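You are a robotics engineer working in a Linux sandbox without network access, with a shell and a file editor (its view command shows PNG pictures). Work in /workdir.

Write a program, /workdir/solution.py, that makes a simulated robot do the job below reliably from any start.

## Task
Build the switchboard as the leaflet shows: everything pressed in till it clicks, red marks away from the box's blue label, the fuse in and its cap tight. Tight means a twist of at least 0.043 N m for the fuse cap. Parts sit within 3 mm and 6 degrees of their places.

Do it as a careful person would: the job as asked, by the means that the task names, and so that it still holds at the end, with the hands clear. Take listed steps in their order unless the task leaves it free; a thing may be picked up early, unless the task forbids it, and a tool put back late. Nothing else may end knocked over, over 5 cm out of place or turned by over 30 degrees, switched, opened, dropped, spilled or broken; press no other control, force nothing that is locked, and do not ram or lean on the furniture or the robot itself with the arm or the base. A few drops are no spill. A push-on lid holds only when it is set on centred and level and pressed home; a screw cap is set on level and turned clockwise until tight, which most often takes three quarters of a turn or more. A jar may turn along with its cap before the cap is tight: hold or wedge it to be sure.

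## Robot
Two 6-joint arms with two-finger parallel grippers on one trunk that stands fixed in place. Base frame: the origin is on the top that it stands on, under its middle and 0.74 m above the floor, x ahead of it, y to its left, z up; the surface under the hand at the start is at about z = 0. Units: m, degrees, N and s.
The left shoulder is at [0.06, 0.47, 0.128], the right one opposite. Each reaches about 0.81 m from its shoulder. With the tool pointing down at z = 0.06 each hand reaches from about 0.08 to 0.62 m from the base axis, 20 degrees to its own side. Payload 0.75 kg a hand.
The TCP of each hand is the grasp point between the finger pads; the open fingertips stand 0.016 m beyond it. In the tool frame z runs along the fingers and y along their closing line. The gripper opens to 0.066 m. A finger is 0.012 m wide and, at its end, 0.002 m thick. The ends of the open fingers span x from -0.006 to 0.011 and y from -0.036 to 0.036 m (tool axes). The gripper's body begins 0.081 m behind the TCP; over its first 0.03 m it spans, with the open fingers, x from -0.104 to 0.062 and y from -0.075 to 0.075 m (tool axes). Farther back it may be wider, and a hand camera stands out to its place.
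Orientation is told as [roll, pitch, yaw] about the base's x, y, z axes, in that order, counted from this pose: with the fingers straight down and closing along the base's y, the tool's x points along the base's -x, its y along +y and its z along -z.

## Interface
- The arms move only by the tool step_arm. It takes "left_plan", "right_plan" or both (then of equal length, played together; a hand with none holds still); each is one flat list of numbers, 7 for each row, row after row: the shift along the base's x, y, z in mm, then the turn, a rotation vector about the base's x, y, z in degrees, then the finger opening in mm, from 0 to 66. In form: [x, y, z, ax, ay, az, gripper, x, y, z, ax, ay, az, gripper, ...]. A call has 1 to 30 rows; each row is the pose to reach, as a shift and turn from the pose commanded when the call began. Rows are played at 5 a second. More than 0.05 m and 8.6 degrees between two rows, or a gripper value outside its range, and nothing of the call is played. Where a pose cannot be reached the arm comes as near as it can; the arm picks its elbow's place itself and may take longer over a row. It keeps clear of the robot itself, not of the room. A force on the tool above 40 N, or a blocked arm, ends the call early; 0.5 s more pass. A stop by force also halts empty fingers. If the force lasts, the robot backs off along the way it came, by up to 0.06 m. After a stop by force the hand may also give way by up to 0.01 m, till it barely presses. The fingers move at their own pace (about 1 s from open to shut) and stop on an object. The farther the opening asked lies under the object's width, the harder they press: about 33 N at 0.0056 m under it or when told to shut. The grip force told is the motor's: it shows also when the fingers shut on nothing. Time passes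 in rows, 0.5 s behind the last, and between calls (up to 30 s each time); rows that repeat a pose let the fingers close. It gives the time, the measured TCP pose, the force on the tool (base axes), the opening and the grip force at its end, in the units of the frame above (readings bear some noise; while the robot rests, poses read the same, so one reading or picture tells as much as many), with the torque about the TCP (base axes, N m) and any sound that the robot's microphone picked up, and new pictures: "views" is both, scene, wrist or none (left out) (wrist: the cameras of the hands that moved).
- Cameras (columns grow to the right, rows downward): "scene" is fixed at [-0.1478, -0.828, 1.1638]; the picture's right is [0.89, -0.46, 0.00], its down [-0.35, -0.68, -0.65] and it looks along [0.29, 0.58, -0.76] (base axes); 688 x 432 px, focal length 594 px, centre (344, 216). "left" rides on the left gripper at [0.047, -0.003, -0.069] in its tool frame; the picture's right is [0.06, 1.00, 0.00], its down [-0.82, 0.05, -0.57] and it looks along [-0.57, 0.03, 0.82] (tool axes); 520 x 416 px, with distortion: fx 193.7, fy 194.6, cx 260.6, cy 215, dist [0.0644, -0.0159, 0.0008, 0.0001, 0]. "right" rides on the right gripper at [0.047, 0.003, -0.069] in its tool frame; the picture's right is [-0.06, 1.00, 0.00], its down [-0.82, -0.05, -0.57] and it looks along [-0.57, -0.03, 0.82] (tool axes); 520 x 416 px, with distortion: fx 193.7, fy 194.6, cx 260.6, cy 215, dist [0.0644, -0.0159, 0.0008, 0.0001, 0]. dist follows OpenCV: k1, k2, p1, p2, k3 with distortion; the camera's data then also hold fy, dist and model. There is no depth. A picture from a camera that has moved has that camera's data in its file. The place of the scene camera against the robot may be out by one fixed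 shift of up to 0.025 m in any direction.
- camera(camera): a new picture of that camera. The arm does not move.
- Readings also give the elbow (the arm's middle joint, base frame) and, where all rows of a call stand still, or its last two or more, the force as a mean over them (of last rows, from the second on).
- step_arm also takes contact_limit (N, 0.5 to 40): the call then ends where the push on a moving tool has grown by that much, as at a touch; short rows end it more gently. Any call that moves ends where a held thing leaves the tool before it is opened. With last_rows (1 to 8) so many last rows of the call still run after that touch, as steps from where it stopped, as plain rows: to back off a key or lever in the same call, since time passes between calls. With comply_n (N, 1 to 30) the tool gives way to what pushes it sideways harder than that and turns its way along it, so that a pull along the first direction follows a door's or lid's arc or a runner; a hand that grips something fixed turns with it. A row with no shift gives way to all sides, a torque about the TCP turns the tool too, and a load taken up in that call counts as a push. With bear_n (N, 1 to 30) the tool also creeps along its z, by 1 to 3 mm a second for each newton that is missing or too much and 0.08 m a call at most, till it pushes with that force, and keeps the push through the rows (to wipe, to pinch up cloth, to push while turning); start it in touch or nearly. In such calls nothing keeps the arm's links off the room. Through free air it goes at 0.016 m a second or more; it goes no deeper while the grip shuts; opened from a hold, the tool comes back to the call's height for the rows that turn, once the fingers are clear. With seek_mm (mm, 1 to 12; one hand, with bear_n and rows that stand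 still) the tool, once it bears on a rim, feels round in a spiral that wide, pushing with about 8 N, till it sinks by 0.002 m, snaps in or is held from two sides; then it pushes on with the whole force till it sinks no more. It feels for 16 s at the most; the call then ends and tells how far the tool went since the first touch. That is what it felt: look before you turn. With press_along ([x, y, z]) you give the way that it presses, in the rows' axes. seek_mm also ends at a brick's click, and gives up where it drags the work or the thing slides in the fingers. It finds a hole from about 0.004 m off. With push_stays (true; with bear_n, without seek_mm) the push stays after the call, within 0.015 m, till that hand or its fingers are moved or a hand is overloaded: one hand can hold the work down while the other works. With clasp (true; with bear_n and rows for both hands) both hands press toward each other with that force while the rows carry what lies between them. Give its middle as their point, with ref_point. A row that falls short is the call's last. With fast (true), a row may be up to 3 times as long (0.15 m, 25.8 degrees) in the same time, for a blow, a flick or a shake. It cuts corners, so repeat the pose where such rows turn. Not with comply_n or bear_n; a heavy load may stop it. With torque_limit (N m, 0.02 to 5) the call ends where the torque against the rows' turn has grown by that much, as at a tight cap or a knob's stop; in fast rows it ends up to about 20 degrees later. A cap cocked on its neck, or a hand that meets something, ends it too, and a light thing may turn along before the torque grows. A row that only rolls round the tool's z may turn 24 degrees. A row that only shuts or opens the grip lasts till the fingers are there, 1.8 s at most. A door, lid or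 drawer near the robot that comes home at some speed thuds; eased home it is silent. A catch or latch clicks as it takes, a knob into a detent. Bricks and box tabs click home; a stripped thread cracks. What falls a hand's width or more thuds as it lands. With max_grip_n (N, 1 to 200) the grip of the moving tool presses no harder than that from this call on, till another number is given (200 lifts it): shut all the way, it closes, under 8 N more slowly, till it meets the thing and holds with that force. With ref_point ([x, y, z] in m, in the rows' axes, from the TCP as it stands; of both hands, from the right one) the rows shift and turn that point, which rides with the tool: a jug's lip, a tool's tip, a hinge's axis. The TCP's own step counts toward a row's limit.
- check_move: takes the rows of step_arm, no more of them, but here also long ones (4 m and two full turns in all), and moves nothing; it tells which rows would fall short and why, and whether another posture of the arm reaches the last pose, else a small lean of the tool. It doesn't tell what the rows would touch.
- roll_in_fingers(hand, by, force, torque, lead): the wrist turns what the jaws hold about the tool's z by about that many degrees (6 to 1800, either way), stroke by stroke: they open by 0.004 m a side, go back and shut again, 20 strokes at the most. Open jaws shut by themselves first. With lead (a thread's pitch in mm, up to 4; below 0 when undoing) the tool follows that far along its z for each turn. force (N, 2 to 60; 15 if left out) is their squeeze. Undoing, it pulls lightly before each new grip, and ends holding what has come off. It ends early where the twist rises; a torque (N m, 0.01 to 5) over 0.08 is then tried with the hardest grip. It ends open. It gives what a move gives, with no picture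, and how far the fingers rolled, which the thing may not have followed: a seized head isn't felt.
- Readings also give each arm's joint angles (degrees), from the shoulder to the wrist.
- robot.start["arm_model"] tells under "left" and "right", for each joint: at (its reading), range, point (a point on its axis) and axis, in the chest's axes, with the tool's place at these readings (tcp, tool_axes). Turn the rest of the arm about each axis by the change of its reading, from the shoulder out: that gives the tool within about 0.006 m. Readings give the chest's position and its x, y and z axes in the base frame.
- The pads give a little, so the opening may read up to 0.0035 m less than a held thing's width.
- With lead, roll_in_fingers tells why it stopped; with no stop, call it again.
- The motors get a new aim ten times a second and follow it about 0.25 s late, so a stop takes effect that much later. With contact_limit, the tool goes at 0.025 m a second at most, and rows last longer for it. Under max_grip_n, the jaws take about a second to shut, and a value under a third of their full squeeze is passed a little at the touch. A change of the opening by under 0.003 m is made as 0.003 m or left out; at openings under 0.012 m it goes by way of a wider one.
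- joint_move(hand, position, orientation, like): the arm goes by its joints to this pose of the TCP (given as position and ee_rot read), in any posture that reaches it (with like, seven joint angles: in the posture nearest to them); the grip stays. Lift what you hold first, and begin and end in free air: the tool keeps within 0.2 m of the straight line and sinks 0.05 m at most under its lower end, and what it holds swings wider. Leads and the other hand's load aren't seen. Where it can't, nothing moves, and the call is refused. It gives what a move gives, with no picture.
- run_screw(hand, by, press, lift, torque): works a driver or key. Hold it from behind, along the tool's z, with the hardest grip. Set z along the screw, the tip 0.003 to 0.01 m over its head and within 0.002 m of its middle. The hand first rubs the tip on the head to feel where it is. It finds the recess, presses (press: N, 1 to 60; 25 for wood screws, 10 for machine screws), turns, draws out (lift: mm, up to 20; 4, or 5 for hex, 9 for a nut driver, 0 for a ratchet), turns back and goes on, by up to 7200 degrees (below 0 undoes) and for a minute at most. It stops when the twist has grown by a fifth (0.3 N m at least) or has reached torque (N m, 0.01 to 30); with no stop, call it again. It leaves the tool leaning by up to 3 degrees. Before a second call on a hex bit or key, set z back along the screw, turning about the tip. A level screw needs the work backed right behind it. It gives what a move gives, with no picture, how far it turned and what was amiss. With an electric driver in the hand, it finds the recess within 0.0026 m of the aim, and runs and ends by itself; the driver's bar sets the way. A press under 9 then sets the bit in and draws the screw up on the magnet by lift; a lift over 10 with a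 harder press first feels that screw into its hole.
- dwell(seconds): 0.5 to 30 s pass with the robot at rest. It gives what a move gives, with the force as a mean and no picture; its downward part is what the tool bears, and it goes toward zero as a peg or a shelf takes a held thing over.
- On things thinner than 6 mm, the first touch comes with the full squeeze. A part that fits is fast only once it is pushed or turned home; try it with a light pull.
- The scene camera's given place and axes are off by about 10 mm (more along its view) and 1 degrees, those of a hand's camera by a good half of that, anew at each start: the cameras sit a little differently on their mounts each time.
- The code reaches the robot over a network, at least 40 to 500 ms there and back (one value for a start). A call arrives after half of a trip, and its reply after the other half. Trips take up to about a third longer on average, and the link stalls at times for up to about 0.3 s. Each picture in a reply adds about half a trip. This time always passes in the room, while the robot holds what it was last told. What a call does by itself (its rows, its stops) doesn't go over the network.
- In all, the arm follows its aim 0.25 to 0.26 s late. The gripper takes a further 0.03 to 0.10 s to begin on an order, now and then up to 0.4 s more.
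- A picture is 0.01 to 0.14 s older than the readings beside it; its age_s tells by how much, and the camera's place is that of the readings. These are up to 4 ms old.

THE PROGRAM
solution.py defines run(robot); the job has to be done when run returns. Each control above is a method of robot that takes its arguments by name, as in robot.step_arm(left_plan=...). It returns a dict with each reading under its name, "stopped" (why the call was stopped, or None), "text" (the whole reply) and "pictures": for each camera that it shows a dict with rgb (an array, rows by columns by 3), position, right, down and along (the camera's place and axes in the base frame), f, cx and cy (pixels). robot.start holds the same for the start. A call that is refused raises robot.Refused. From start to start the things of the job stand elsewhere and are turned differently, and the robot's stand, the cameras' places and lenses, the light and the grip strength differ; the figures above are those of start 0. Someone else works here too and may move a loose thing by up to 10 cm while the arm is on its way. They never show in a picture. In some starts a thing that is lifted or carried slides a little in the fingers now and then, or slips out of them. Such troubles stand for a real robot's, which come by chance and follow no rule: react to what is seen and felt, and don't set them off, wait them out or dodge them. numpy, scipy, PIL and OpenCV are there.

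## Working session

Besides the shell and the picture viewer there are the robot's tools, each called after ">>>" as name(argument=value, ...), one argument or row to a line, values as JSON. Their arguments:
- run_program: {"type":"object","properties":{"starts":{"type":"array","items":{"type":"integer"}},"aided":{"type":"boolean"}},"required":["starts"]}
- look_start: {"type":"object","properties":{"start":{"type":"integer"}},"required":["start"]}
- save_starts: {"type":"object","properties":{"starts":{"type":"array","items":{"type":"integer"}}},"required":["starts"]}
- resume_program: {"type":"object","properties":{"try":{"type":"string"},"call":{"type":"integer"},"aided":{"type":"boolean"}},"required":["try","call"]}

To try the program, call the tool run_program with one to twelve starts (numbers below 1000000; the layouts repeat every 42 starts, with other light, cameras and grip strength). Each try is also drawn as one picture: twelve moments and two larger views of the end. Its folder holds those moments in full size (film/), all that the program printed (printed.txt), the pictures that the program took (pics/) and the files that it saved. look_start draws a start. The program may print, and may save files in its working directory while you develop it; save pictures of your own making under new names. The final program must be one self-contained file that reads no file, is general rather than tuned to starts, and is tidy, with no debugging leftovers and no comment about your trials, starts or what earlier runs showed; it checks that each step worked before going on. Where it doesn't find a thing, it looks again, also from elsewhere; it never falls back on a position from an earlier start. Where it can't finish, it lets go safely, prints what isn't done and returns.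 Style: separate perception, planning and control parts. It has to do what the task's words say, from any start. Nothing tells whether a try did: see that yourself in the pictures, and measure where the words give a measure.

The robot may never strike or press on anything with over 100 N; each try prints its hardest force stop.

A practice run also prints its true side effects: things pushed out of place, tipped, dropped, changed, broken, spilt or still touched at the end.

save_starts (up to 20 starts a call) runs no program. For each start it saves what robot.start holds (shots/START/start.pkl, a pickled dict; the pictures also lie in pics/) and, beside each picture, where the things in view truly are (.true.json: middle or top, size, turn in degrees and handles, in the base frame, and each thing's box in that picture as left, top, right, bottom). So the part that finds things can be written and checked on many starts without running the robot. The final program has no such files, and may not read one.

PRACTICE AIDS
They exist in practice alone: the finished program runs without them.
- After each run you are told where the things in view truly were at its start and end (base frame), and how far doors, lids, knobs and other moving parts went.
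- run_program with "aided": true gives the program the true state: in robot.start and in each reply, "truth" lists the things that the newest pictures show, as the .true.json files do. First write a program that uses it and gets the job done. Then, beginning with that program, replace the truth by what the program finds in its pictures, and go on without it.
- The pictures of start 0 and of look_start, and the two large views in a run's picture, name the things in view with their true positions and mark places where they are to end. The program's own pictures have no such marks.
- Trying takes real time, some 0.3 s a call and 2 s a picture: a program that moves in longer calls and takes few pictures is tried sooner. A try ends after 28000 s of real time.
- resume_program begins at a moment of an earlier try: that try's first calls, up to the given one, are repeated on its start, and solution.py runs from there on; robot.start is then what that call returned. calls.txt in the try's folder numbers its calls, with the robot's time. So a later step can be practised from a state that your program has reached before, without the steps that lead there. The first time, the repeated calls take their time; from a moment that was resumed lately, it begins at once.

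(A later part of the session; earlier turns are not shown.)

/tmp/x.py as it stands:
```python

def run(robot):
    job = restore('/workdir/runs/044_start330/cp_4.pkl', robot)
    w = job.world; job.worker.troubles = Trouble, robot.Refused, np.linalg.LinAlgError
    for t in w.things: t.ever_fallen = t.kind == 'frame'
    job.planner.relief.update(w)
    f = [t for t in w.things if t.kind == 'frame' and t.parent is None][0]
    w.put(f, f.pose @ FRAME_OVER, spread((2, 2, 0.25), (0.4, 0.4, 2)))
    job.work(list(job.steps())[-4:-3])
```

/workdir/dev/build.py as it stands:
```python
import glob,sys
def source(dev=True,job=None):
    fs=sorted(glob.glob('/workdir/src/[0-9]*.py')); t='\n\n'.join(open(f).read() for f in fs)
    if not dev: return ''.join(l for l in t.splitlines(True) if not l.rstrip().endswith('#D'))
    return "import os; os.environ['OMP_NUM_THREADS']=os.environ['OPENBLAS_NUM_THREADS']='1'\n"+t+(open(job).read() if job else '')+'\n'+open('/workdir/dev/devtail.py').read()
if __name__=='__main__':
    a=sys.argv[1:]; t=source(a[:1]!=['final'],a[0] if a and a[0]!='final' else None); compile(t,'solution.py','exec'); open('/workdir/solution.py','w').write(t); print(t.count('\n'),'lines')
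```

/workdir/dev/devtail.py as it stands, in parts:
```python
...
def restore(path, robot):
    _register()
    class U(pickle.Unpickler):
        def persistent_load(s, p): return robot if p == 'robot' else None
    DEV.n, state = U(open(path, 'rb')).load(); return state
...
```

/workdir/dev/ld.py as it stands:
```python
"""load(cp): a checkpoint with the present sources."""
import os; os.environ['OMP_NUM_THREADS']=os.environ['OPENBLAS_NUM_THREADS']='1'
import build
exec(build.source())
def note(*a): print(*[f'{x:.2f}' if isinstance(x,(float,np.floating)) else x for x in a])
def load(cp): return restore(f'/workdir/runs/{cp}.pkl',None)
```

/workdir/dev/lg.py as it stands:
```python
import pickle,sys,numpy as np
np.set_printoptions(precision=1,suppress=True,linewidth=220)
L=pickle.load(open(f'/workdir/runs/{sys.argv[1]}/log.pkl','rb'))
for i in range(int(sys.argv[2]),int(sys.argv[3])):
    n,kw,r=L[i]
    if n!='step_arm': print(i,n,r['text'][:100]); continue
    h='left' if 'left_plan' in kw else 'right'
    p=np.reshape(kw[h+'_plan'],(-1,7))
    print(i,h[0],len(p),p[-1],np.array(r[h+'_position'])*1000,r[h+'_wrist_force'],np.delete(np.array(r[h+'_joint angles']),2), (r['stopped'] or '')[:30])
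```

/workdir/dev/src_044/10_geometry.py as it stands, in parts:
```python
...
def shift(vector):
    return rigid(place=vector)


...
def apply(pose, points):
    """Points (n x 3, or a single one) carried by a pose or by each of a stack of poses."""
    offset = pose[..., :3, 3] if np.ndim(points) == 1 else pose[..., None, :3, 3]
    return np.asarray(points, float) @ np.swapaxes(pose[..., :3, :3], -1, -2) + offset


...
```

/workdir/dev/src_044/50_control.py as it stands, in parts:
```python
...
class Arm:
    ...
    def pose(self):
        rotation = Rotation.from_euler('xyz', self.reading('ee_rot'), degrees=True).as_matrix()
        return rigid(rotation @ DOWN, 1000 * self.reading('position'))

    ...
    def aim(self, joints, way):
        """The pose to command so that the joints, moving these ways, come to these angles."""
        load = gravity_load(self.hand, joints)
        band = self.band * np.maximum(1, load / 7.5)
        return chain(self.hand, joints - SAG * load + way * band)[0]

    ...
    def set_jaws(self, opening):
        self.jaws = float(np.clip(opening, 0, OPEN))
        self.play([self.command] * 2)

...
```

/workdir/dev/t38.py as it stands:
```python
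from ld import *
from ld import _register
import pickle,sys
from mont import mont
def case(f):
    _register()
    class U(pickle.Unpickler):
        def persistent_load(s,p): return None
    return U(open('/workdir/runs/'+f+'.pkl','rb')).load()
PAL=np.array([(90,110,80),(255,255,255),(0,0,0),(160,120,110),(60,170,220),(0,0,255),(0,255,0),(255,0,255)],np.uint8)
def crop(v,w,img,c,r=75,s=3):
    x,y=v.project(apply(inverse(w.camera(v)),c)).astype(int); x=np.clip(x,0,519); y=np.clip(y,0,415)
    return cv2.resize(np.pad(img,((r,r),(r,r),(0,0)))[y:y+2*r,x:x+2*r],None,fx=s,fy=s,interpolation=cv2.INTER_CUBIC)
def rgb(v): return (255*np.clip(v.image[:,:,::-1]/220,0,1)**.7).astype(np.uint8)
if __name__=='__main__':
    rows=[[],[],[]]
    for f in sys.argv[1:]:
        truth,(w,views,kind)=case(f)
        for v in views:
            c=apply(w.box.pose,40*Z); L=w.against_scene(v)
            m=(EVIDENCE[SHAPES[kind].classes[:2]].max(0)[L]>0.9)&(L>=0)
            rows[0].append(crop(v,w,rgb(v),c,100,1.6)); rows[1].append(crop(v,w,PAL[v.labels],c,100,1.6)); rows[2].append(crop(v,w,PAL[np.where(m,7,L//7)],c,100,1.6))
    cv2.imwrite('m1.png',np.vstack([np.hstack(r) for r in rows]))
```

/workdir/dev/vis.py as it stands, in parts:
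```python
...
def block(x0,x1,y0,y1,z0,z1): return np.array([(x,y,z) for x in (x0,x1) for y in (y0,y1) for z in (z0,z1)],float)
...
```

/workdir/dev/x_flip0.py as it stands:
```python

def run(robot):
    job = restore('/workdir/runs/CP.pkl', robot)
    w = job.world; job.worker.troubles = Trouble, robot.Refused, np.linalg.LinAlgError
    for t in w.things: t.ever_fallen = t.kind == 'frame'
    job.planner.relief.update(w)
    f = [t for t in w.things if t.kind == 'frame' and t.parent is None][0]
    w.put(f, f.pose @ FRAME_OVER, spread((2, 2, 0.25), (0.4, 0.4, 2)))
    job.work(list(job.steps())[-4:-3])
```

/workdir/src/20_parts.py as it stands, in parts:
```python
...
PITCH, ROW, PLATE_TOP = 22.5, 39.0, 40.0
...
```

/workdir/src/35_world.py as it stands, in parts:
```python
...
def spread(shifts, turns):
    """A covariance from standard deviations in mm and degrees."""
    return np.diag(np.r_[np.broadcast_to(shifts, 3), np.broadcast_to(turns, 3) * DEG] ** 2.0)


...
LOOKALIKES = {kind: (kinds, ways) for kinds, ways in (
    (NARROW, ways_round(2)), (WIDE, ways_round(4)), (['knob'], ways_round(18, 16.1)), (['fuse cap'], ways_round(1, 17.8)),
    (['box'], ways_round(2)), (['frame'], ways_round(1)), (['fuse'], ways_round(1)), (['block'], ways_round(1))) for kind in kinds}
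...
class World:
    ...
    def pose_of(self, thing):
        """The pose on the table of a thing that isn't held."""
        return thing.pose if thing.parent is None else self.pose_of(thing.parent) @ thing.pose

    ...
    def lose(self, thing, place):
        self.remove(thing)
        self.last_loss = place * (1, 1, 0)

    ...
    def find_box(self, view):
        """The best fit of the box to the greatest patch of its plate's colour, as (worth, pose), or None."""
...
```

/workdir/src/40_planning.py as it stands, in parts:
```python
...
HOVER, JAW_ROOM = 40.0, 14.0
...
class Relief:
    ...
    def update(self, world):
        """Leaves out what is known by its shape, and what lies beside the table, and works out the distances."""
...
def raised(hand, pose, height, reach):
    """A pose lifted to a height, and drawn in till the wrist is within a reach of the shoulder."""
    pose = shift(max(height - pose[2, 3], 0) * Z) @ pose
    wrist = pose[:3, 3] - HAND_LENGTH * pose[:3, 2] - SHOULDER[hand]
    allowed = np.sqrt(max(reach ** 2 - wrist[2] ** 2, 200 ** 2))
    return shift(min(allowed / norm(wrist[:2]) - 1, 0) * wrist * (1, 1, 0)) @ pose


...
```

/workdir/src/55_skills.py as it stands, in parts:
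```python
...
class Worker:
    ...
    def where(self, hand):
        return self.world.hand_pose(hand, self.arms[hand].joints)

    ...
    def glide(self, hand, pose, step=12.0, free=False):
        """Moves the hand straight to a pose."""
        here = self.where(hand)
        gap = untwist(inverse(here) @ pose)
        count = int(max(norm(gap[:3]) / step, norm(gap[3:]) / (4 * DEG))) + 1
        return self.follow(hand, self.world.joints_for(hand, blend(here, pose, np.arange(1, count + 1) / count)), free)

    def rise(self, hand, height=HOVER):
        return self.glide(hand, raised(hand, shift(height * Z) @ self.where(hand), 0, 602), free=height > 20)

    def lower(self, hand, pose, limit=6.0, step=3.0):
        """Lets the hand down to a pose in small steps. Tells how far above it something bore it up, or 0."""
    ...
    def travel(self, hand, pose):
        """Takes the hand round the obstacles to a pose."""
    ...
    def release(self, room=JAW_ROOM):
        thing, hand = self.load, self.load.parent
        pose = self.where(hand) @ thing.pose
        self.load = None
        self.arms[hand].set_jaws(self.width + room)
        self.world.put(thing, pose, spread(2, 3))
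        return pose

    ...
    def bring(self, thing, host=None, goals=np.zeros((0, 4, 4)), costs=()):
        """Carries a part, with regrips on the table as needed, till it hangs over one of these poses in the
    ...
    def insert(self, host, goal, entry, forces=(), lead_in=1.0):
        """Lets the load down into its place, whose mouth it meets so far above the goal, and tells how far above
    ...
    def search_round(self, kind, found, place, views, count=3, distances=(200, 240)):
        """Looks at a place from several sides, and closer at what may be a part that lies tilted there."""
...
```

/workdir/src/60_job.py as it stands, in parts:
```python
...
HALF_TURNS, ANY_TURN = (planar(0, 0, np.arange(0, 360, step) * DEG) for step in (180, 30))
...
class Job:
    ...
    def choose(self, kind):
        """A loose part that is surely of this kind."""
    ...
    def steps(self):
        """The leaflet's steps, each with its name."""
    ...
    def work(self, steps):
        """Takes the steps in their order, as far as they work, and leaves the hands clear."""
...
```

```bash
cd /workdir; dev/n 047_start330 0 3000 170 | grep -v "WIDE\|cpu\|gone\|   bear\|borne\|align\|insert " | head -70
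```

```text
[753 p0]   plan frame 78.29 [('l', 0, 0, 3.5), ('l', 4, 0, 2.8), ('r', 4, 37, 1.8), ('r', 3, 52, 1.4), ('l', 3, 52, 1.4), ('l', 5, 37, 1.8), ('r', 5, 0, 2.8), ('r', 1, 0,
[757 p1]   take frame 16 True [-0.95 -0.68 -0.13 -0.19 -0.    0.1 ]
[759 p2]   take frame 0 True [-0.96 -0.79 -0.13 -0.34  0.04  0.11]
[761 p2]   grip [ 0.47  0.76 -0.51] opening 57.40 58.60
[763 p3]   held [ 0.34  0.11 -0.46  0.28 -0.04 -0.03]
[769 p3]   plan frame 69.95 [('l', 4, 0, 4.0), ('r', 4, 37, 1.8), ('r', 3, 52, 1.4), ('l', 3, 52, 1.4), ('l', 5, 37, 1.8), ('r', 5, 0, 2.8), ('r', 1, 0, 2.8)] 51 7
[775 p4]   set down [ 1.21 -0.18 -0.37 -0.13  0.01  0.01]
[782 p5]   plan frame 66.17 [('r', 0, 44, 2.2), ('r', 6, 45, 1.2), ('l', 6, 52, 1.4), ('l', 5, 37, 1.8), ('r', 5, 0, 2.8), ('r', 1, 0, 2.8)] 36 6
[789 p6]   take frame 16 True [ 0.08  0.15 -0.07  0.04 -0.29  0.08]
[791 p7]   take frame 0 True [ 0.04  0.23 -0.08  0.1  -0.35  0.1 ]
[793 p7]   grip [0.12 0.33 0.58] opening 4.80 6.30
[795 p8]   held [ 0.53  0.13  0.93 -0.24 -0.45  0.03]
[799 p8]   plan frame 40.09 [('r', 6, 45, 1.3), ('l', 6, 52, 1.4), ('l', 5, 37, 1.8), ('r', 5, 0, 2.8), ('r', 1, 0, 2.8)] 35 5
[806 p9]   set down [-0.82  0.03  0.54 -0.26  0.05 -0.05]
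[808 p10]    measure frame False score 0.55 len 257 in 0.42 shown 0.43 d [-1.09 -0.11 -6.19 -0.08 -0.83  0.02]
[808 p10]   adopt? frame True [89. 99.  4.] score 0.93 in 0.95 around 0.70 shown 0.89 0
[811 p10]   plan frame 38.80 [('l', 0, 52, 1.4), ('l', 4, 37, 1.8), ('r', 4, 0, 2.8), ('r', 1, 0, 2.8)] 17 4
[818 p11]    measure frame False score 0.07 len 423 in 0.02 shown 0.43 d [ 0.46  0.01  0.1  -0.01  1.55 -0.03]
[818 p11]   take frame 16 False [0. 0. 0. 0. 0. 0.]
[818 p11] TROUBLE the frame is not where or what it seemed
[820 p11]   plan frame 12.44 [('r', 0, 0, 3.6), ('r', 1, 0, 2.8)] 2 2
[828 p12]   take frame 16 True [-0.14 -0.3   0.11  0.1   0.24  0.26]
[830 p13]   take frame 0 True [-0.2  -0.36  0.12  0.15  0.25  0.28]
[835 p13]   grip [0.02 0.13 1.68] opening 57.40 58.60
[837 p14]   held [-0.05 -0.03  1.7  -0.08  0.3   0.01]
[837 p14]   plan frame 0.16 [('r', 1, 0, 0.2)] 1 1
[846 p16]    HOVER 1.70
[855 p16]   inserted [ 0.38 -0.59  2.68 -0.13 -0.11 -0.06]
[859 p16]     heard heard: snap
[863 p17]   SEATED frame 1 frame True [-0.14 -0.02  0.79 -0.14  0.02 -0.07]
[863 p17] CHECKPOINT 0 call 863
```

```bash
cd /workdir; dev/pp 047_start330 791 795 802 808; python dev/lg.py 047_start330 799 809
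```

```text
Traceback (most recent call last):
  File "/workdir/dev/lg.py", line 5, in <module>
    n,kw,r=L[i]
           ~^^^
IndexError: list index out of range
```

View /workdir/m1.png

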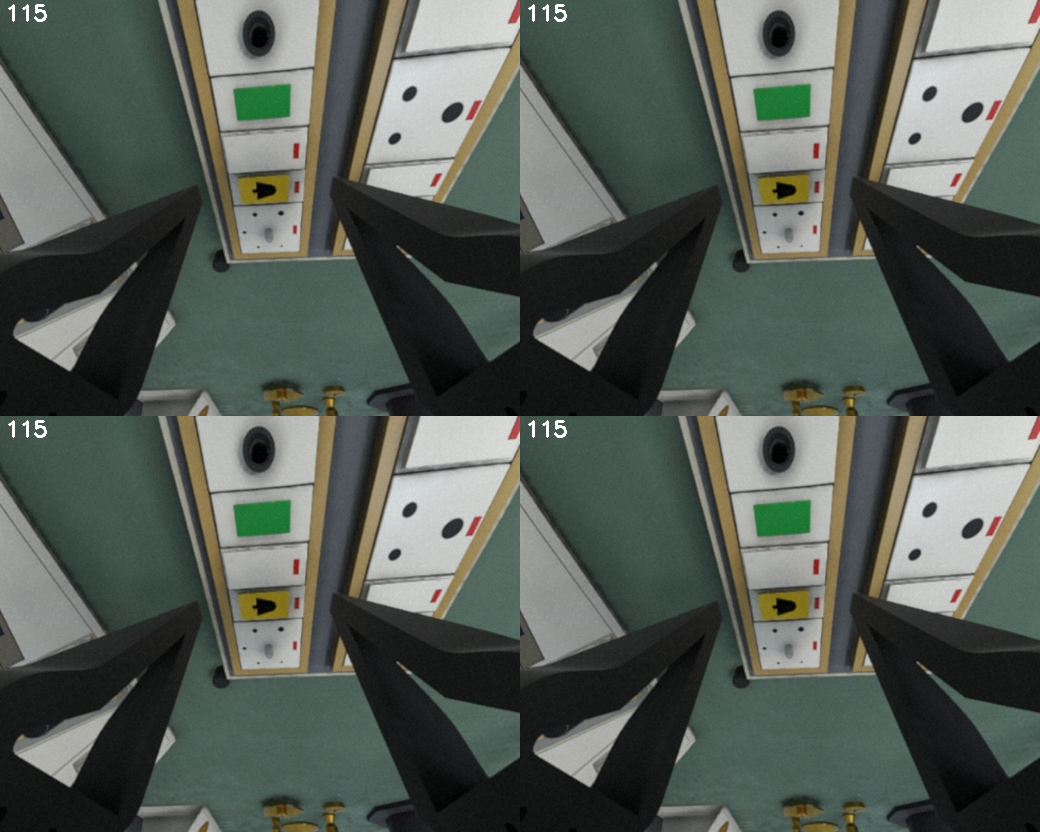

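```bash
cd /workdir; dev/pp 047_start330 43 47 54 60; python dev/lg.py 047_start330 52 61
```

```text
52 check_move every row is in reach
53 r 30 [-114.9 -128.8  231.8  -63.6   42.4  -64.4    0. ] [  58.8 -140.7  307.1] [0.3, 0.5, 1.0] [ 63.1 -14.3 103.3  48.7  87.9  12.8] 
54 r 29 [  48.   161.5 -212.2  -50.5   31.7  -54.1    0. ] [104.6  18.   87.5] [-0.7, -0.2, -0.1] [67.2 25.8 94.9 55.7 63.6 71.1] 
55 r 1 [0. 0. 0. 0. 0. 0. 0.] [104.6  18.   87.6] [-0.7, -1.2, 0.2] [67.2 25.8 94.8 55.7 63.6 71.1] 
56 r 6 [  1.3   1.1 -34.8  -0.3  -0.7  -0.4   0. ] [105.9  18.8  52.3] [-0.1, -0.3, 0.0] [67.4 29.3 96.2 57.2 60.3 67.1] 
57 r 5 [ 0.1  0.2 -6.  -0.  -0.1 -0.1  0. ] [105.8  19.8  46.5] [-0.4, 1.7, 0.0] [67.4 29.9 96.5 57.8 59.5 66.1] 
58 r 2 [ 0.   0.   0.   0.   0.   0.  20.3] [105.8  19.7  46.6] [1.3, 1.7, -0.8] [67.4 29.9 96.5 57.8 59.5 66. ] 
59 r 7 [-1.4 -0.6 40.7  0.3  0.3  0.5 20.3] [104.9  19.3  86.7] [0.0, 0.1, -0.4] [67.5 25.8 94.6 55.1 63.2 71.5] 
60 r 1 [ 0.   0.   0.   0.   0.   0.  20.3] [104.8  19.3  86.8] [0.6, 0.7, -0.9] [67.5 25.8 94.6 55.1 63.2 71.5] 
```

View /workdir/m1.png

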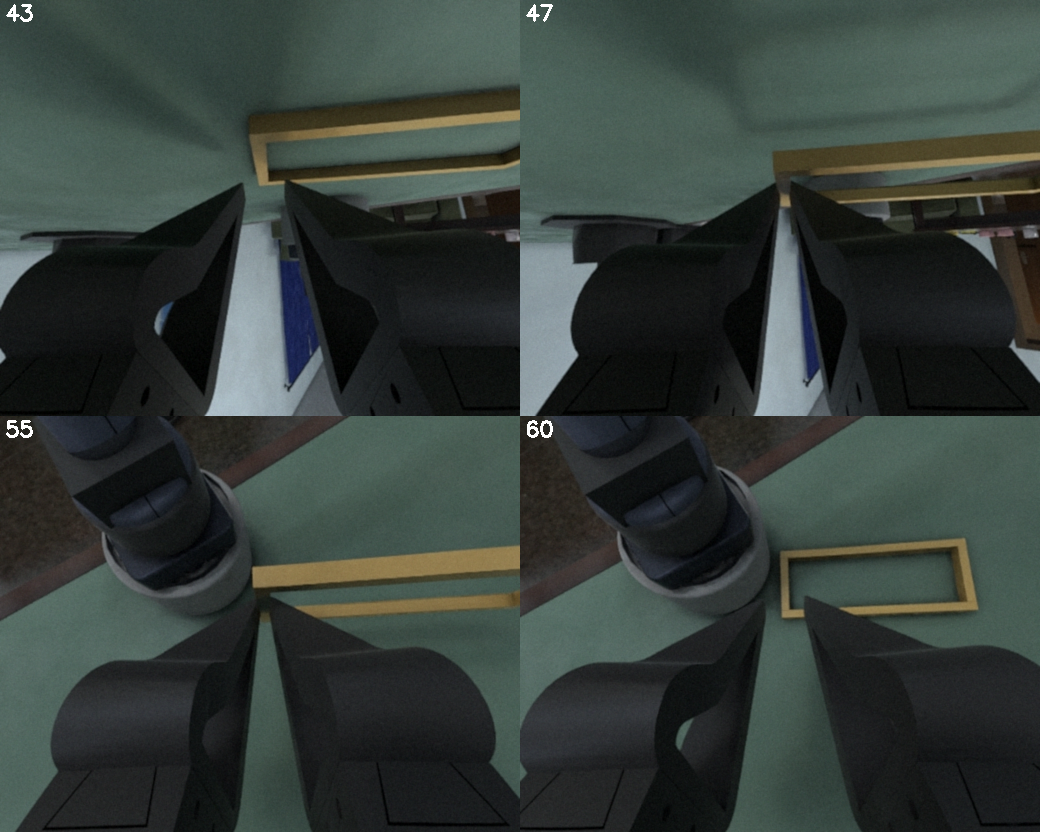

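```bash
cd /workdir; dev/e <<'E'
sub(L,"""def within_range(joints):""","""def way_out(thing, pose):
    \"\"\"The way by which a hand at this pose leaves a part: upward, but along the fingers where they reach into a frame.\"\"\"
    return -pose[:3, 2] if thing.kind == 'frame' else Z


def within_range(joints):""")
sub(S,"""    def rise(self, hand, height=HOVER):
        return self.glide(hand, raised(hand, shift(height * Z) @ self.where(hand), 0, 602), free=height > 20)
""","""    def rise(self, hand, height=HOVER, way=Z):
        return self.glide(hand, raised(hand, shift(height * way) @ self.where(hand), 0, 602), free=height > 20)
""")
sub(S,"""        planned, kind = world.pose_of(thing), thing.kind
""","""        planned, kind = world.pose_of(thing), thing.kind
        way = way_out(thing, planned @ carry.grip)
""")
sub(S,"""        self.travel(hand, shift(HOVER * Z) @ planned @ carry.grip)
""","""        self.travel(hand, shift(HOVER * way) @ planned @ carry.grip)
""")
sub(S,"""                self.rise(hand, HOVER - 16) if not height else None
""","""                if not height:
                    self.rise(hand, HOVER - 16, way)
""")
sub(S,"""            if not self.glide(hand, shift(height * Z) @ pose):
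                self.failed_grips""","""            if not self.glide(hand, shift(height * way) @ pose):
                self.failed_grips""")
sub(S,"""            arm.set_jaws(carry.width + JAW_ROOM)
            self.rise(hand)
""","""            arm.set_jaws(carry.width + JAW_ROOM)
            self.rise(hand, HOVER, way)
""")
sub(S,"""spread((2.5, 2.5, 0.25), (0.4, 0.4, 4)))
        self.rise(hand)
""","""spread((2.5, 2.5, 0.25), (0.4, 0.4, 4)))
        self.rise(hand, HOVER, way_out(thing, lowest))
""")
E
sed 's#CP#044_start330/cp_4#' dev/x_flip0.py > /tmp/x.py; python dev/build.py /tmp/x.py
```

```text
2713 lines
```

>>> resume_program(
  try="044_start330",
  call=748,
)

```text
start 330: the program ran to its end; ended at 1934 s after 303 calls; force stops 0; side effects: none; picture: runs/048_start330/film.png
truly, at the start (base frame, m): switchboard box middle [0.365, -0.165, 0.02], turned 91.0 degrees; cartridge fuse middle [0.348, -0.405, 0.021], turned -83.0 degrees; switch module middle [0.465, 0.044, 0.011], turned 74.0 degrees; socket module middle [0.147, -0.118, 0.016], turned -124.0 degrees; switch module middle [0.226, -0.185, 0.011], turned 146.0 degrees; socket module middle [0.392, -0.014, 0.016], turned 174.0 degrees; fuse holder module middle [0.247, 0.126, 0.011], turned -115.0 degrees; pilot light module middle [0.319, 0.193, 0.01], turned 42.0 degrees; switch module middle [0.354, 0.291, 0.011], turned -81.0 degrees; bell push module middle [0.236, 0.009, 0.01], turned -44.0 degrees; fan regulator module middle [0.288, -0.474, 0.021], turned -92.0 degrees; regulator knob middle [0.268, -0.291, 0.008], turned 4.0 degrees; fuse cap middle [0.455, -0.044, 0.009], turned -81.0 degrees; cover frame middle [0.508, 0.221, 0.004], turned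 -155.0 degrees; cover frame middle [0.415, -0.314, 0.004], turned 177.0 degrees; fuse block middle [0.348, -0.405, 0.008], turned -83.0 degrees
truly, at the end (base frame, m): switchboard box middle [0.365, -0.165, 0.02], turned 91.0 degrees; cartridge fuse middle [0.348, -0.405, 0.021], turned -83.0 degrees; switch module middle [0.326, -0.154, 0.036], turned 91.0 degrees; socket module middle [0.327, -0.188, 0.034], turned 91.0 degrees; switch module middle [0.328, -0.222, 0.035], turned 91.0 degrees; socket module middle [0.326, -0.121, 0.034], turned 91.0 degrees; fuse holder module middle [0.405, -0.221, 0.036], turned 91.0 degrees; pilot light module middle [0.405, -0.198, 0.034], turned 91.0 degrees; switch module middle [0.404, -0.176, 0.036], turned 91.0 degrees; bell push module middle [0.404, -0.153, 0.035], turned 91.0 degrees; fan regulator module middle [0.404, -0.119, 0.039], turned 91.0 degrees; regulator knob middle [0.268, -0.291, 0.008], turned 4.0 degrees; fuse cap middle [0.455, -0.044, 0.009], turned -81.0 degrees; cover frame middle [0.404, -0.164, 0.044], turned 91.0 degrees; cover frame middle [0.326, -0.166, 0.044], turned 91.0 degrees; long lamp stem middle [0.26, 0.5, 0.04], turned -90.0 degrees
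```

```bash
cd /workdir; dev/n 048_start330 0 3000 150 | grep -v "WIDE\|cpu\|gone\|   bear\|borne\|align\|insert \|  take" | head -70
```

```text
[753 p0]   plan frame 78.29 [('l', 0, 0, 3.5), ('l', 4, 0, 2.8), ('r', 4, 37, 1.8), ('r', 3, 52, 1.4), ('l', 3, 52, 1.4), ('l', 5, 37, 1.8), ('r', 5, 
[761 p2]   grip [ 0.38  0.22 -0.16] opening 57.40 58.60
[763 p3]   held [ 0.17  0.13 -0.07  0.31 -0.02  0.04]
[769 p3]   plan frame 69.57 [('l', 4, 0, 3.6), ('r', 4, 37, 1.8), ('r', 3, 52, 1.4), ('l', 3, 52, 1.4), ('l', 5, 37, 1.8), ('r', 5, 0, 2.8), ('r', 1, 
[775 p4]   set down [ 0.66 -1.25 -1.27  0.17  0.11 -0.21]
[782 p5]   plan frame 66.21 [('r', 0, 44, 2.2), ('r', 6, 45, 1.2), ('l', 6, 52, 1.4), ('l', 5, 37, 1.8), ('r', 5, 0, 2.8), ('r', 1, 0, 2.8)] 38 6
[793 p7]   grip [-0.46 -0.14  0.39] opening 4.80 6.30
[795 p8]   held [-0.5   0.15  0.43 -0.06 -0.15  0.08]
[799 p8]   plan frame 39.96 [('r', 6, 45, 1.2), ('l', 6, 52, 1.4), ('l', 5, 37, 1.8), ('r', 5, 0, 2.8), ('r', 1, 0, 2.8)] 35 5
[806 p9]   set down [-0.39  1.07  0.58 -0.05  0.32 -0.25]
[811 p10]   plan frame 38.74 [('l', 0, 51, 1.3), ('l', 4, 37, 1.8), ('r', 4, 0, 2.8), ('r', 1, 0, 2.8)] 16 4
[822 p12]   grip [-0.81 -0.14 -0.15] opening 4.80 6.30
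[824 p13]   held [-0.17 -0.76 -1.31 -1.05  0.47 -0.31]
[826 p13]   plan frame 16.29 [('l', 5, 37, 4.7), ('r', 5, 0, 2.8), ('r', 1, 0, 2.8)] 13 3
[833 p14]   set down [-0.13  0.26  1.68 -0.14  0.12  0.1 ]
[836 p15]   plan frame 11.60 [('r', 0, 0, 2.8), ('r', 1, 0, 2.8)] 2 2
[848 p17]   grip [-0.9  -0.59 -0.18] opening 57.40 58.60
[850 p18]   held [-1.16  0.01  0.02  0.08 -0.18 -0.  ]
[850 p18]   plan frame 2.92 [('r', 1, 0, 2.9)] 1 1
[861 p20]    HOVER 1.70
[866 p20]   inserted [ 0.64  0.02  0.03  0.08  0.08 -0.06]
[896 p22]   pushed frame True False [-0.08 -0.21  0.47  0.15 -0.06 -0.05]
[914 p23]   pushed frame True False [-0.04  0.01  0.61 -0.01 -0.02 -0.05]
[932 p24]   pushed frame True False [-0.1   0.06  0.55 -0.1   0.14 -0.11]
[932 p24] TROUBLE the frame did not click
[937 p24]   plan frame 76.47 [('r', 0, 0, 1.7), ('r', 7, 0, 2.8), ('l', 7, 37, 1.8), ('l', 3, 52, 1.4), ('r', 3, 52, 1.4), ('r', 2, 37, 1.8), ('r', 2,
[944 p26]   grip [-0.53  0.49  0.35] opening 57.40 58.60
[946 p27]   held [-0.77 -0.04  0.48 -0.24  0.1   0.22]
[951 p27]   plan frame 68.03 [('r', 7, 0, 2.1), ('l', 7, 37, 1.8), ('l', 3, 52, 1.4), ('r', 3, 52, 1.4), ('r', 2, 37, 1.8), ('r', 2, 0, 2.8), ('r', 1,
[958 p28]   set down [-0.04  0.02 -1.11  0.03  0.01 -0.06]
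[964 p29]   plan frame 65.95 [('l', 0, 37, 1.8), ('l', 6, 52, 1.4), ('l', 6, 52, 1.4), ('l', 5, 37, 1.8), ('r', 5, 0, 2.8), ('r', 1, 0, 2.8)] 34 6
[975 p31]   grip [ 0.98 -0.43 -0.35] opening 5.00 6.30
[977 p32]   held [ 0.94 -0.05 -1.03 -0.28 -0.11 -0.36]
[980 p32]   plan frame 40.15 [('l', 6, 52, 1.4), ('l', 6, 52, 1.4), ('l', 5, 37, 1.8), ('r', 5, 0, 2.8), ('r', 1, 0, 2.8)] 33 5
[986 p33]   set down [ 0.36  1.53  0.79 -0.11  0.21 -0.11]
[990 p34]   plan frame 38.79 [('l', 0, 52, 1.4), ('l', 4, 37, 1.8), ('r', 4, 0, 2.8), ('r', 1, 0, 2.8)] 18 4
[998 p36]   grip [-0.09 -0.01 -0.24] opening 5.00 6.30
[1000 p37]   held [ 0.29  0.09 -0.61  0.16  0.23  0.01]
[1002 p37]   plan frame 14.96 [('l', 5, 37, 3.3), ('r', 5, 0, 2.8), ('r', 1, 0, 2.8)] 13 3
[1009 p38]   set down [-0.63 -0.74  0.42 -0.19  0.11  0.01]
[1012 p39]   plan frame 12.56 [('r', 0, 0, 3.7), ('r', 1, 0, 2.8)] 2 2
[1025 p41]   grip [1.25 1.03 1.05] opening 57.40 58.60
[1027 p42]   held [ 0.33 -0.02  1.23 -0.2   0.24  0.12]
[1027 p42]   plan frame 0.68 [('r', 1, 0, 0.7)] 1 1
[1039 p44]   inserted [-1.31  0.58  2.98  0.36  0.3   0.03]
[1044 p44]     heard heard: snap
[1048 p45]   SEATED frame 1 frame True [ 0.11  0.02  0.36  0.    0.09 -0.08]
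[1048 p45] CHECKPOINT 0 call 1048
```

```bash
cd /workdir; cat > dev/x_329.py <<'E'

def run(robot):
    job = restore('/workdir/runs/044_start329/cp_2.pkl', robot)
    w = job.world; job.worker.troubles = Trouble, robot.Refused, np.linalg.LinAlgError
    for t in w.things: t.ever_fallen = False
    for arm in job.worker.arms.values():
        arm.reply = robot.start; arm.command, arm.moves = arm.aim(arm.joints, 0), 0
    job.worker.busy = 'right'
    job.planner.relief.update(w); w.fuse_in_block = False
    w.lose([t for t in w.things if t.kind == 'fuse'][0], np.array([445.4, -371, 0]))
    job.work(list(job.steps())[-2:-1])
E
python dev/build.py dev/x_329.py
```

```text
2715 lines
```

>>> resume_program(
  try="044_start329",
  call=1216,
)

```text
start 329: the program ran to its end; ended at 7166 s after 1564 calls; force stops 0; side effects: none; picture: runs/049_start329/film.png
truly, at the start (base frame, m): switchboard box middle [0.435, -0.137, 0.02], turned -16.0 degrees; cartridge fuse middle [0.448, -0.403, 0.021], turned -102.0 degrees; switch module middle [0.271, -0.212, 0.011], turned -70.0 degrees; socket module middle [0.271, -0.362, 0.016], turned 102.0 degrees; switch module middle [0.389, 0.092, 0.011], turned 176.0 degrees; socket module middle [0.498, -0.32, 0.016], turned -120.0 degrees; fuse holder module middle [0.303, 0.074, 0.011], turned 119.0 degrees; pilot light module middle [0.385, 0.185, 0.01], turned -18.0 degrees; switch module middle [0.506, 0.069, 0.011], turned -84.0 degrees; bell push module middle [0.288, 0.279, 0.01], turned -34.0 degrees; fan regulator module middle [0.252, -0.028, 0.021], turned -24.0 degrees; regulator knob middle [0.18, 0.027, 0.008], turned -59.0 degrees; fuse cap middle [0.122, -0.163, 0.009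], turned -38.0 degrees; cover frame middle [0.53, 0.217, 0.004], turned -104.0 degrees; cover frame middle [0.279, -0.483, 0.004], turned 163.0 degrees; fuse block middle [0.448, -0.403, 0.008], turned -102.0 degrees
truly, at the end (base frame, m): switchboard box middle [0.42, -0.12, 0.02], turned -16.0 degrees; cartridge fuse middle [0.448, -0.403, 0.021], turned -102.0 degrees; switch module middle [0.441, -0.086, 0.035], turned -16.0 degrees; socket module middle [0.409, -0.076, 0.034], turned -16.0 degrees; switch module middle [0.398, -0.154, 0.036], turned -16.0 degrees; socket module middle [0.474, -0.095, 0.034], turned -16.0 degrees; fuse holder module middle [0.355, -0.142, 0.036], turned 164.0 degrees; pilot light module middle [0.376, -0.148, 0.034], turned 164.0 degrees; switch module middle [0.377, -0.066, 0.035], turned -16.0 degrees; bell push module middle [0.419, -0.161, 0.035], turned -16.0 degrees; fan regulator module middle [0.452, -0.17, 0.039], turned -16.0 degrees; regulator knob middle [0.18, 0.027, 0.008], turned -59.0 degrees; fuse cap middle [0.122, -0.163, 0.009], turned -38.0 degrees; cover frame middle [0.335, -0.512, 0.004], turned 42.0 degrees; cover frame middle [0.431, -0.082, 0.044], turned -16.0 degrees; long lamp stem middle [0.26, 0.5, 0.04], turned -90.0 degrees
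Stopped: the fuse is not clearly seen. Not done: fuse
```

```bash
cd /workdir; dev/n 049_start329 0 3000 150 | grep -v "WIDE\|cpu\|gone\|   bear" | head -50
```

```text
[1206 p0]   SEARCH fuse [ 445.4 -371.     0. ] [[260.0, 415.0, 10.0], [563.0, -88.0, 13.0], [564.0, -199.0, 16.0], [360.0, 384.0, 11.0], [604.0, -261.
[1208 p1]    measure box False score 0.14 len 555 in 0.27 shown 0.16 d [ 0.51 -1.05 -0.57  0.14  0.12 -0.07]
[1214 p3]   adopt? frame True [ 330. -514.    4.] score 0.94 in 0.89 around 0.83 shown 0.57 0
[1214 p3]   FALLEN? fuse 3 0.34 0.12 middle [ 451.38 -234.91   40.11] tilt 83.61
[1216 p4]    measure box False score 0.06 len 1410 in 0.15 shown 0.26 d [ 1.05  0.13 -1.36  0.03 -0.13 -0.02]
[1219 p5]    measure box False score 0.10 len 1382 in 0.10 shown 0.28 d [ 0.    0.34  0.31 -0.05 -0.02 -0.42]
[1222 p6]    measure box False score 0.04 len 778 in 0.07 shown 0.26 d [-0.16 -0.11  0.72  0.01  0.1   0.05]
[1222 p6]   FALLEN? fuse 5 1.45 0.41 middle [404.34 -49.18  45.32] tilt 97.72
[1227 p7]    measure box False score 0.11 len 1628 in 0.16 shown 0.16 d [ 0.77 -0.36 -0.43 -0.01  0.04 -0.08]
[1231 p8]    measure box False score 0.50 len 1666 in 0.15 shown 0.25 d [-0.93  1.54 -0.32 -0.7   0.18  0.3 ]
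[1234 p9]    measure box False score 0.22 len 522 in 0.27 shown 0.21 d [-1.95  0.15  0.48  0.06 -0.07  0.08]
[1239 p10]    measure box False score 0.05 len 2005 in 0.13 shown 0.19 d [ 0.15  0.6   0.17  0.02 -0.05 -0.06]
[1239 p10]   FALLEN? fuse 7 1.61 0.49 middle [401.78 -48.71  46.02] tilt 83.31
[1239 p10]    measure fuse False score 0.19 len 35 in 0.77 shown 1.00 d [ 0.22 -0.07 -0.29  0.19 -0.36 -0.01]
[1239 p10]    measure fuse False score 0.15 len 111 in 0.61 shown 1.00 d [-0.01  0.12  0.47  2.12  2.7  -0.  ]
[1250 p12]    measure box False score 0.01 len 608 in 0.15 shown 0.18 d [ 0.04  0.15  0.04 -0.01  0.    0.01]
[1254 p13]    measure box False score 0.01 len 739 in 0.21 shown 0.10 d [ 0.05 -0.03  0.05  0.01  0.   -0.  ]
[1258 p14]    measure box False score 0.01 len 573 in 0.08 shown 0.14 d [ 0.11  0.08 -0.04 -0.    0.01  0.01]
[1264 p15]    measure box False score 0.05 len 1081 in 0.14 shown 0.19 d [ 0.22  0.34  0.21  0.02  0.01 -0.11]
[1268 p17]    measure box False score 0.16 len 962 in 0.40 shown 0.24 d [ 1.44 -1.52  0.24 -0.03  0.18  0.18]
[1268 p17]   adopt? knob True [176.  25.   8.] score 0.87 in 0.89 around 0.85 shown 1.00 0
[1270 p18]    measure box False score 0.04 len 1219 in 0.20 shown 0.20 d [-0.6  -0.05 -0.01  0.    0.06 -0.03]
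[1274 p19]   adopt? block True [258. 419.   8.] score 0.52 in 0.92 around 0.89 shown 1.00 0
[1289 p25]    measure box False score 0.42 len 202 in 0.40 shown 0.27 d [ 1.76 -3.38 -0.79  0.03  0.29  0.45]
[1289 p25]   adopt? knob True [177.  26.   8.] score 0.58 in 0.82 around 0.99 shown 1.00 0
[1295 p27]    measure box False score 0.23 len 392 in 0.51 shown 0.42 d [-0.53  0.11 -0.26 -0.26 -0.08  0.07]
[1297 p28]    measure box False score 0.40 len 462 in 0.43 shown 0.43 d [-0.42 -3.62 -0.4   0.18  0.33  0.26]
[1299 p29]    measure box False score 0.08 len 504 in 0.58 shown 0.24 d [-0.43  0.82 -0.06  0.05 -0.05 -0.03]
[1304 p30]    measure box False score 0.31 len 231 in 0.35 shown 0.15 d [-0.59 -2.16  0.3   0.18 -0.02 -0.09]
[1307 p31]    measure box False score 0.17 len 647 in 0.26 shown 0.40 d [-1.88 -1.8   1.51  0.07 -0.17  0.03]
[1310 p32]    measure box False score 0.35 len 325 in 0.41 shown 0.19 d [-1.26 -0.76  0.19  0.09 -0.17  0.03]
[1313 p33]    measure box False score 0.19 len 523 in 0.35 shown 0.29 d [ 0.64 -1.94 -0.38  0.3  -0.21  0.  ]
[1316 p34]    measure box False score 0.06 len 457 in 0.22 shown 0.33 d [-1.4  -0.95  0.79  0.03 -0.06 -0.04]
[1318 p35]    measure box False score 0.12 len 676 in 0.21 shown 0.30 d [-0.02  0.05 -0.33 -0.   -0.05 -0.21]
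[1320 p36]    measure box False score 0.20 len 416 in 0.28 shown 0.19 d [ 0.98 -2.36  1.23  0.13 -0.08  0.25]
[1324 p38]    measure box False score 0.15 len 1024 in 0.21 shown 0.33 d [-0.39  0.11  0.49 -0.11 -0.   -0.03]
[1326 p39]    measure box False score 0.12 len 859 in 0.14 shown 0.33 d [-0.68  0.7   2.97  0.22 -0.16 -0.08]
[1329 p40]    measure box False score 0.19 len 891 in 0.42 shown 0.29 d [-0.98  1.22  1.37 -0.1  -0.26  0.37]
[1332 p41]    measure box False score 0.15 len 765 in 0.32 shown 0.19 d [ 0.04  0.18  0.24  0.03  0.12 -0.35]
[1334 p42]    measure box False score 0.10 len 1252 in 0.14 shown 0.25 d [ 1.14  1.6   2.29  0.26 -0.16 -0.03]
[1336 p43]    measure box False score 0.03 len 728 in 0.06 shown 0.16 d [ 0.24 -0.25 -0.52 -0.1  -0.04 -0.01]
[1341 p45]    measure box False score 0.07 len 694 in 0.11 shown 0.17 d [-0.27  0.15  0.   -0.   -0.01 -0.  ]
[1346 p46]    measure box False score 0.07 len 840 in 0.13 shown 0.10 d [-0.49 -0.6  -0.14  0.01 -0.01 -0.05]
[1350 p47]    measure box False score 0.00 len 988 in 0.13 shown 0.20 d [ 0.03  0.08  0.07  0.01  0.01 -0.04]
[1350 p47]   FALLEN? fuse 7 1.32 0.63 middle [466.47 -66.41  39.66] tilt 87.44
[1355 p48]    measure box False score 0.03 len 1404 in 0.21 shown 0.16 d [ 0.49 -0.22 -0.61 -0.04 -0.04 -0.17]
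[1359 p49]    measure box False score 0.53 len 1483 in 0.22 shown 0.21 d [-1.74 -2.61 -2.3  -1.42  0.36  0.13]
[1363 p50]    measure box False score 0.04 len 1647 in 0.10 shown 0.18 d [ 0.06  0.69  0.77  0.07  0.05 -0.21]
[1368 p51]    measure box False score 0.11 len 1597 in 0.21 shown 0.16 d [ 0.41 -0.2   0.05 -0.02 -0.02  0.18]
[1368 p51]   FALLEN? fuse 7 1.40 0.27 middle [596.34 -47.07   3.49] tilt 98.71
```

```bash
cd /workdir; dev/e <<'E'
sub(S,"""        if search_round(apply(world.box.pose, PLATE_TOP * Z)):
            return True
""","""        for _ in range(2):
            last_seen = world.box.seen_in
            if search_round(apply(world.box.pose, PLATE_TOP * Z)):
                return True
            if world.box.seen_in is not last_seen:
                break
            self.find_box()
""")
E
cat > dev/x_fuse.py <<'E'

def run(robot):
    job = restore('/workdir/runs/044_start330/cp_2.pkl', robot)
    w = job.world; k = job.worker; k.troubles = Trouble, robot.Refused, np.linalg.LinAlgError
    for t in w.things: t.ever_fallen = False
    job.planner.relief.update(w)
    f = job.choose('fuse'); block = f.parent
    k.bring(f, block, (shift((9, 3, 17)) @ ANY_TURN), np.zeros(12))
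    hand = f.parent
    pose = shift(w.pose_of(block)[:3, 3] + (9, 3, 15.5) - (k.where(hand) @ f.pose)[:3, 3]) @ k.where(hand)
    k.glide(hand, shift(4 * Z) @ pose); k.lower(hand, pose)
    k.release(); k.rise(hand, 80); w.lose(f, pose[:3, 3] + (20, 20, 0))
    _persist = job.persist
    job.worker.search = (lambda s, n=[0]: lambda *a: (n.append(0), len(n) < 4 and s(*a))[1])(job.worker.search)
    job.work(list(job.steps())[-2:-1])
E
python dev/build.py dev/x_fuse.py;  grep "CHECKPOINT 2 " runs/044_start330/notes.txt; grep -c "slipped" runs/044_start330/notes.txt
```

```text
2724 lines
[833 p180] CHECKPOINT 2 call 833
0
```

>>> resume_program(
  try="044_start330",
  call=833,
)

```text
start 330: the program ran to its end; ended at 1573 s after 18 calls; force stops 0; side effects: none; picture: runs/050_start330/film.png
truly, at the start (base frame, m): switchboard box middle [0.365, -0.165, 0.02], turned 91.0 degrees; cartridge fuse middle [0.348, -0.405, 0.021], turned -83.0 degrees; switch module middle [0.465, 0.044, 0.011], turned 74.0 degrees; socket module middle [0.147, -0.118, 0.016], turned -124.0 degrees; switch module middle [0.226, -0.185, 0.011], turned 146.0 degrees; socket module middle [0.392, -0.014, 0.016], turned 174.0 degrees; fuse holder module middle [0.247, 0.126, 0.011], turned -115.0 degrees; pilot light module middle [0.319, 0.193, 0.01], turned 42.0 degrees; switch module middle [0.354, 0.291, 0.011], turned -81.0 degrees; bell push module middle [0.236, 0.009, 0.01], turned -44.0 degrees; fan regulator module middle [0.288, -0.474, 0.021], turned -92.0 degrees; regulator knob middle [0.268, -0.291, 0.008], turned 4.0 degrees; fuse cap middle [0.455, -0.044, 0.009], turned -81.0 degrees; cover frame middle [0.508, 0.221, 0.004], turned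 -155.0 degrees; cover frame middle [0.415, -0.314, 0.004], turned 177.0 degrees; fuse block middle [0.348, -0.405, 0.008], turned -83.0 degrees
truly, at the end (base frame, m): switchboard box middle [0.364, -0.166, 0.02], turned 91.0 degrees; cartridge fuse middle [0.357, -0.402, 0.031], turned -82.0 degrees; switch module middle [0.325, -0.155, 0.036], turned 91.0 degrees; socket module middle [0.326, -0.189, 0.034], turned 91.0 degrees; switch module middle [0.326, -0.223, 0.035], turned 91.0 degrees; socket module middle [0.324, -0.121, 0.034], turned 91.0 degrees; fuse holder module middle [0.404, -0.221, 0.036], turned 91.0 degrees; pilot light module middle [0.403, -0.199, 0.034], turned 91.0 degrees; switch module middle [0.403, -0.176, 0.036], turned 91.0 degrees; bell push module middle [0.402, -0.154, 0.035], turned 91.0 degrees; fan regulator module middle [0.402, -0.12, 0.039], turned 91.0 degrees; regulator knob middle [0.402, -0.12, 0.058], turned 91.0 degrees; fuse cap middle [0.455, -0.044, 0.009], turned -81.0 degrees; cover frame middle [0.403, -0.165, 0.044], turned -89.0 degrees; cover frame middle [0.325, -0.166, 0.044], turned 91.0 degrees; long lamp stem middle [0.26, 0.5, 0.04], turned -90.0 degrees
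Stopped: no way was found to move the fuse. Not done: fuse
```

```bash
cd /workdir; dev/n 050_start330 0 3000 150 | grep -v "WIDE\|cpu\|gone\|   bear" | head -50
```

```text
[833 p0]   plan fuse 6.00 [('r', 0, 0, 0.0), ('r', 1, 0, 0.0)] 2 2
[836 p1]   take fuse 16 True [-0.13  0.59  0.18 -0.25 -0.03  0.03]
[838 p2]   take fuse 0 True [-0.27  0.57  0.22 -0.26 -0.01  0.13]
[840 p2]   grip [ 0.52  0.1  -0.01] opening 4.80 6
[842 p3]   held [ 0.52  0.   -0.01  0.    0.    0.  ]
[842 p3]   plan fuse 0.00 [('r', 1, 0, 0.0)] 1 1
[849 p4] TROUBLE no way was found to move the fuse
[849 p4] TROUBLE no way was found to move the fuse
[849 p4] TROUBLE no way was found to move the fuse
[849 p4] TROUBLE no way was found to move the fuse
[849 p4] TROUBLE no way was found to move the fuse
[849 p4] TROUBLE no way was found to move the fuse
[849 p4] TROUBLE no way was found to move the fuse
[849 p4] TROUBLE no way was found to move the fuse
[849 p4] TROUBLE no way was found to move the fuse
```

```bash
cd /workdir; python - <<'E'
import sys; sys.path.insert(0,'dev')
from t41 import *
import glob,collections
for f in sorted(glob.glob('runs/04[234]*/cp_14.pkl')):
    for cp in (14,2):
        try: j=case(f[5:-6]+str(cp))[1]
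        except Exception as e: continue
        w=j.world
        c=collections.Counter(LOOKALIKES[t.kind][0][0] for t in w.things)
        want={'switch':6,'socket':3,'frame':2,'knob':1,'fuse cap':1,'fuse':1,'block':1,'box':1}
        odd=[k for k in want if c[k]!=want[k]]
        if odd: print(f[5:17],cp,[(k,c[k]) for k in odd],[(t.kind,w.pose_of(t)[:2,3].round().tolist(),round(float(t.best_fit),2)) for t in w.things if LOOKALIKES[t.kind][0][0] in odd and t.parent is None])
E
```

```text
043_start315 14 [('frame', 1)] [('frame', [455.0, 340.0], 1.0)]
044_start327 14 [('knob', 0), ('fuse cap', 2)] [('fuse cap', [140.0, -240.0], 1.0), ('fuse cap', [353.0, -159.0], 0.67)]
044_start330 14 [('fuse', 2), ('block', 2)] [('block', [342.0, -410.0], 0.99), ('block', [259.0, 421.0], 0.52)]
044_start330 2 [('fuse', 2), ('block', 2)] [('block', [345.0, -411.0], 0.99), ('block', [262.0, 418.0], 0.52)]
044_start337 14 [('frame', 1)] [('frame', [403.0, 5.0], 1.0)]
044_start338 14 [('frame', 1)] [('frame', [506.0, 170.0], 1.0)]
```

```bash
cd /workdir; dev/e <<'E'
sub(S,"""        world.fuse_in_block &= kind != 'fuse'
""","""        if kind == 'fuse':
            world.empty_blocks()
""")
sub(S,"""                world.fuse_in_block = False
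                world.lose(thing, pose[:3, 3])
""","""                world.lose(thing, pose[:3, 3])
                world.empty_blocks()
""")
sub(W,"""    def forget_certainty(self):""","""    def empty_blocks(self):
        \"\"\"From now on, no fuse is supposed to stand in what looks like its block.\"\"\"
        self.fuse_in_block = False
        self.things = [thing for thing in self.things if thing.parent not in self.things or thing.parent.kind != 'block']

    def forget_certainty(self):""")
sub(S,"""                elif thing.fallen:
                    world.lose(thing, world.pose_of(thing)[:3, 3])
""","""                elif self.load is None:
                    world.lose(thing if thing.parent in (None, world.box) else thing.parent, world.pose_of(thing)[:3, 3])
""")
E
sed -i 's/^    job.worker.search = .*$//' dev/x_fuse.py; sed -i 's/^    _persist = job.persist/    job.persist = lambda step: step()/' dev/x_fuse.py; python dev/build.py dev/x_fuse.py
```

```text
2730 lines
```

>>> resume_program(
  try="044_start330",
  call=833,
)

```text
start 330: the program ran to its end; ended at 1703 s after 68 calls; force stops 0; side effects: none; picture: runs/051_start330/film.png
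truly, at the start (base frame, m): switchboard box middle [0.365, -0.165, 0.02], turned 91.0 degrees; cartridge fuse middle [0.348, -0.405, 0.021], turned -83.0 degrees; switch module middle [0.465, 0.044, 0.011], turned 74.0 degrees; socket module middle [0.147, -0.118, 0.016], turned -124.0 degrees; switch module middle [0.226, -0.185, 0.011], turned 146.0 degrees; socket module middle [0.392, -0.014, 0.016], turned 174.0 degrees; fuse holder module middle [0.247, 0.126, 0.011], turned -115.0 degrees; pilot light module middle [0.319, 0.193, 0.01], turned 42.0 degrees; switch module middle [0.354, 0.291, 0.011], turned -81.0 degrees; bell push module middle [0.236, 0.009, 0.01], turned -44.0 degrees; fan regulator module middle [0.288, -0.474, 0.021], turned -92.0 degrees; regulator knob middle [0.268, -0.291, 0.008], turned 4.0 degrees; fuse cap middle [0.455, -0.044, 0.009], turned -81.0 degrees; cover frame middle [0.508, 0.221, 0.004], turned -155.0 degrees; cover frame middle [0.415, -0.314, 0.004], turned 177.0 degrees; fuse block middle [0.348, -0.405, 0.008], turned -83.0 degrees
truly, at the end (base frame, m): switchboard box middle [0.364, -0.166, 0.02], turned 91.0 degrees; cartridge fuse middle [0.404, -0.221, 0.046], turned 44.0 degrees; switch module middle [0.325, -0.155, 0.036], turned 91.0 degrees; socket module middle [0.326, -0.189, 0.034], turned 91.0 degrees; switch module middle [0.326, -0.223, 0.035], turned 91.0 degrees; socket module middle [0.324, -0.121, 0.034], turned 91.0 degrees; fuse holder module middle [0.404, -0.221, 0.036], turned 91.0 degrees; pilot light module middle [0.403, -0.199, 0.034], turned 91.0 degrees; switch module middle [0.403, -0.176, 0.036], turned 91.0 degrees; bell push module middle [0.402, -0.154, 0.035], turned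 91.0 degrees; fan regulator module middle [0.402, -0.12, 0.039], turned 91.0 degrees; regulator knob middle [0.402, -0.12, 0.058], turned 91.0 degrees; fuse cap middle [0.455, -0.044, 0.009], turned -81.0 degrees; cover frame middle [0.403, -0.165, 0.044], turned -89.0 degrees; cover frame middle [0.325, -0.166, 0.044], turned 91.0 degrees; fuse block middle [0.346, -0.405, 0.008], turned -83.0 degrees
Traceback (most recent call last):
  File "solution.py", line 2721, in run
    try: _run(Tap(robot))
         ~~~~^^^^^^^^^^^^
  File "solution.py", line 2669, in run
    job.work(list(job.steps())[-2:-1])
    ~~~~~~~~^^^^^^^^^^^^^^^^^^^^^^^^^^
  File "solution.py", line 2648, in work
    checkpoint(str(len(steps) - done - 1), self)  #D
    ~~~~~~~~~~^^^^^^^^^^^^^^^^^^^^^^^^^^^^^^^^^^
  File "solution.py", line 2709, in checkpoint
    try: _checkpoint(name, state)
         ~~~~~~~~~~~^^^^^^^^^^^^^
  File "solution.py", line 2713, in _checkpoint
    with open(f'cp_{name}.pkl', 'wb') as f: _P(f).dump((DEV.n, state))
                                            ~~~~~~~~~~^^^^^^^^^^^^^^^^
AttributeError: Can't get local object 'run.<locals>.<lambda>'
```

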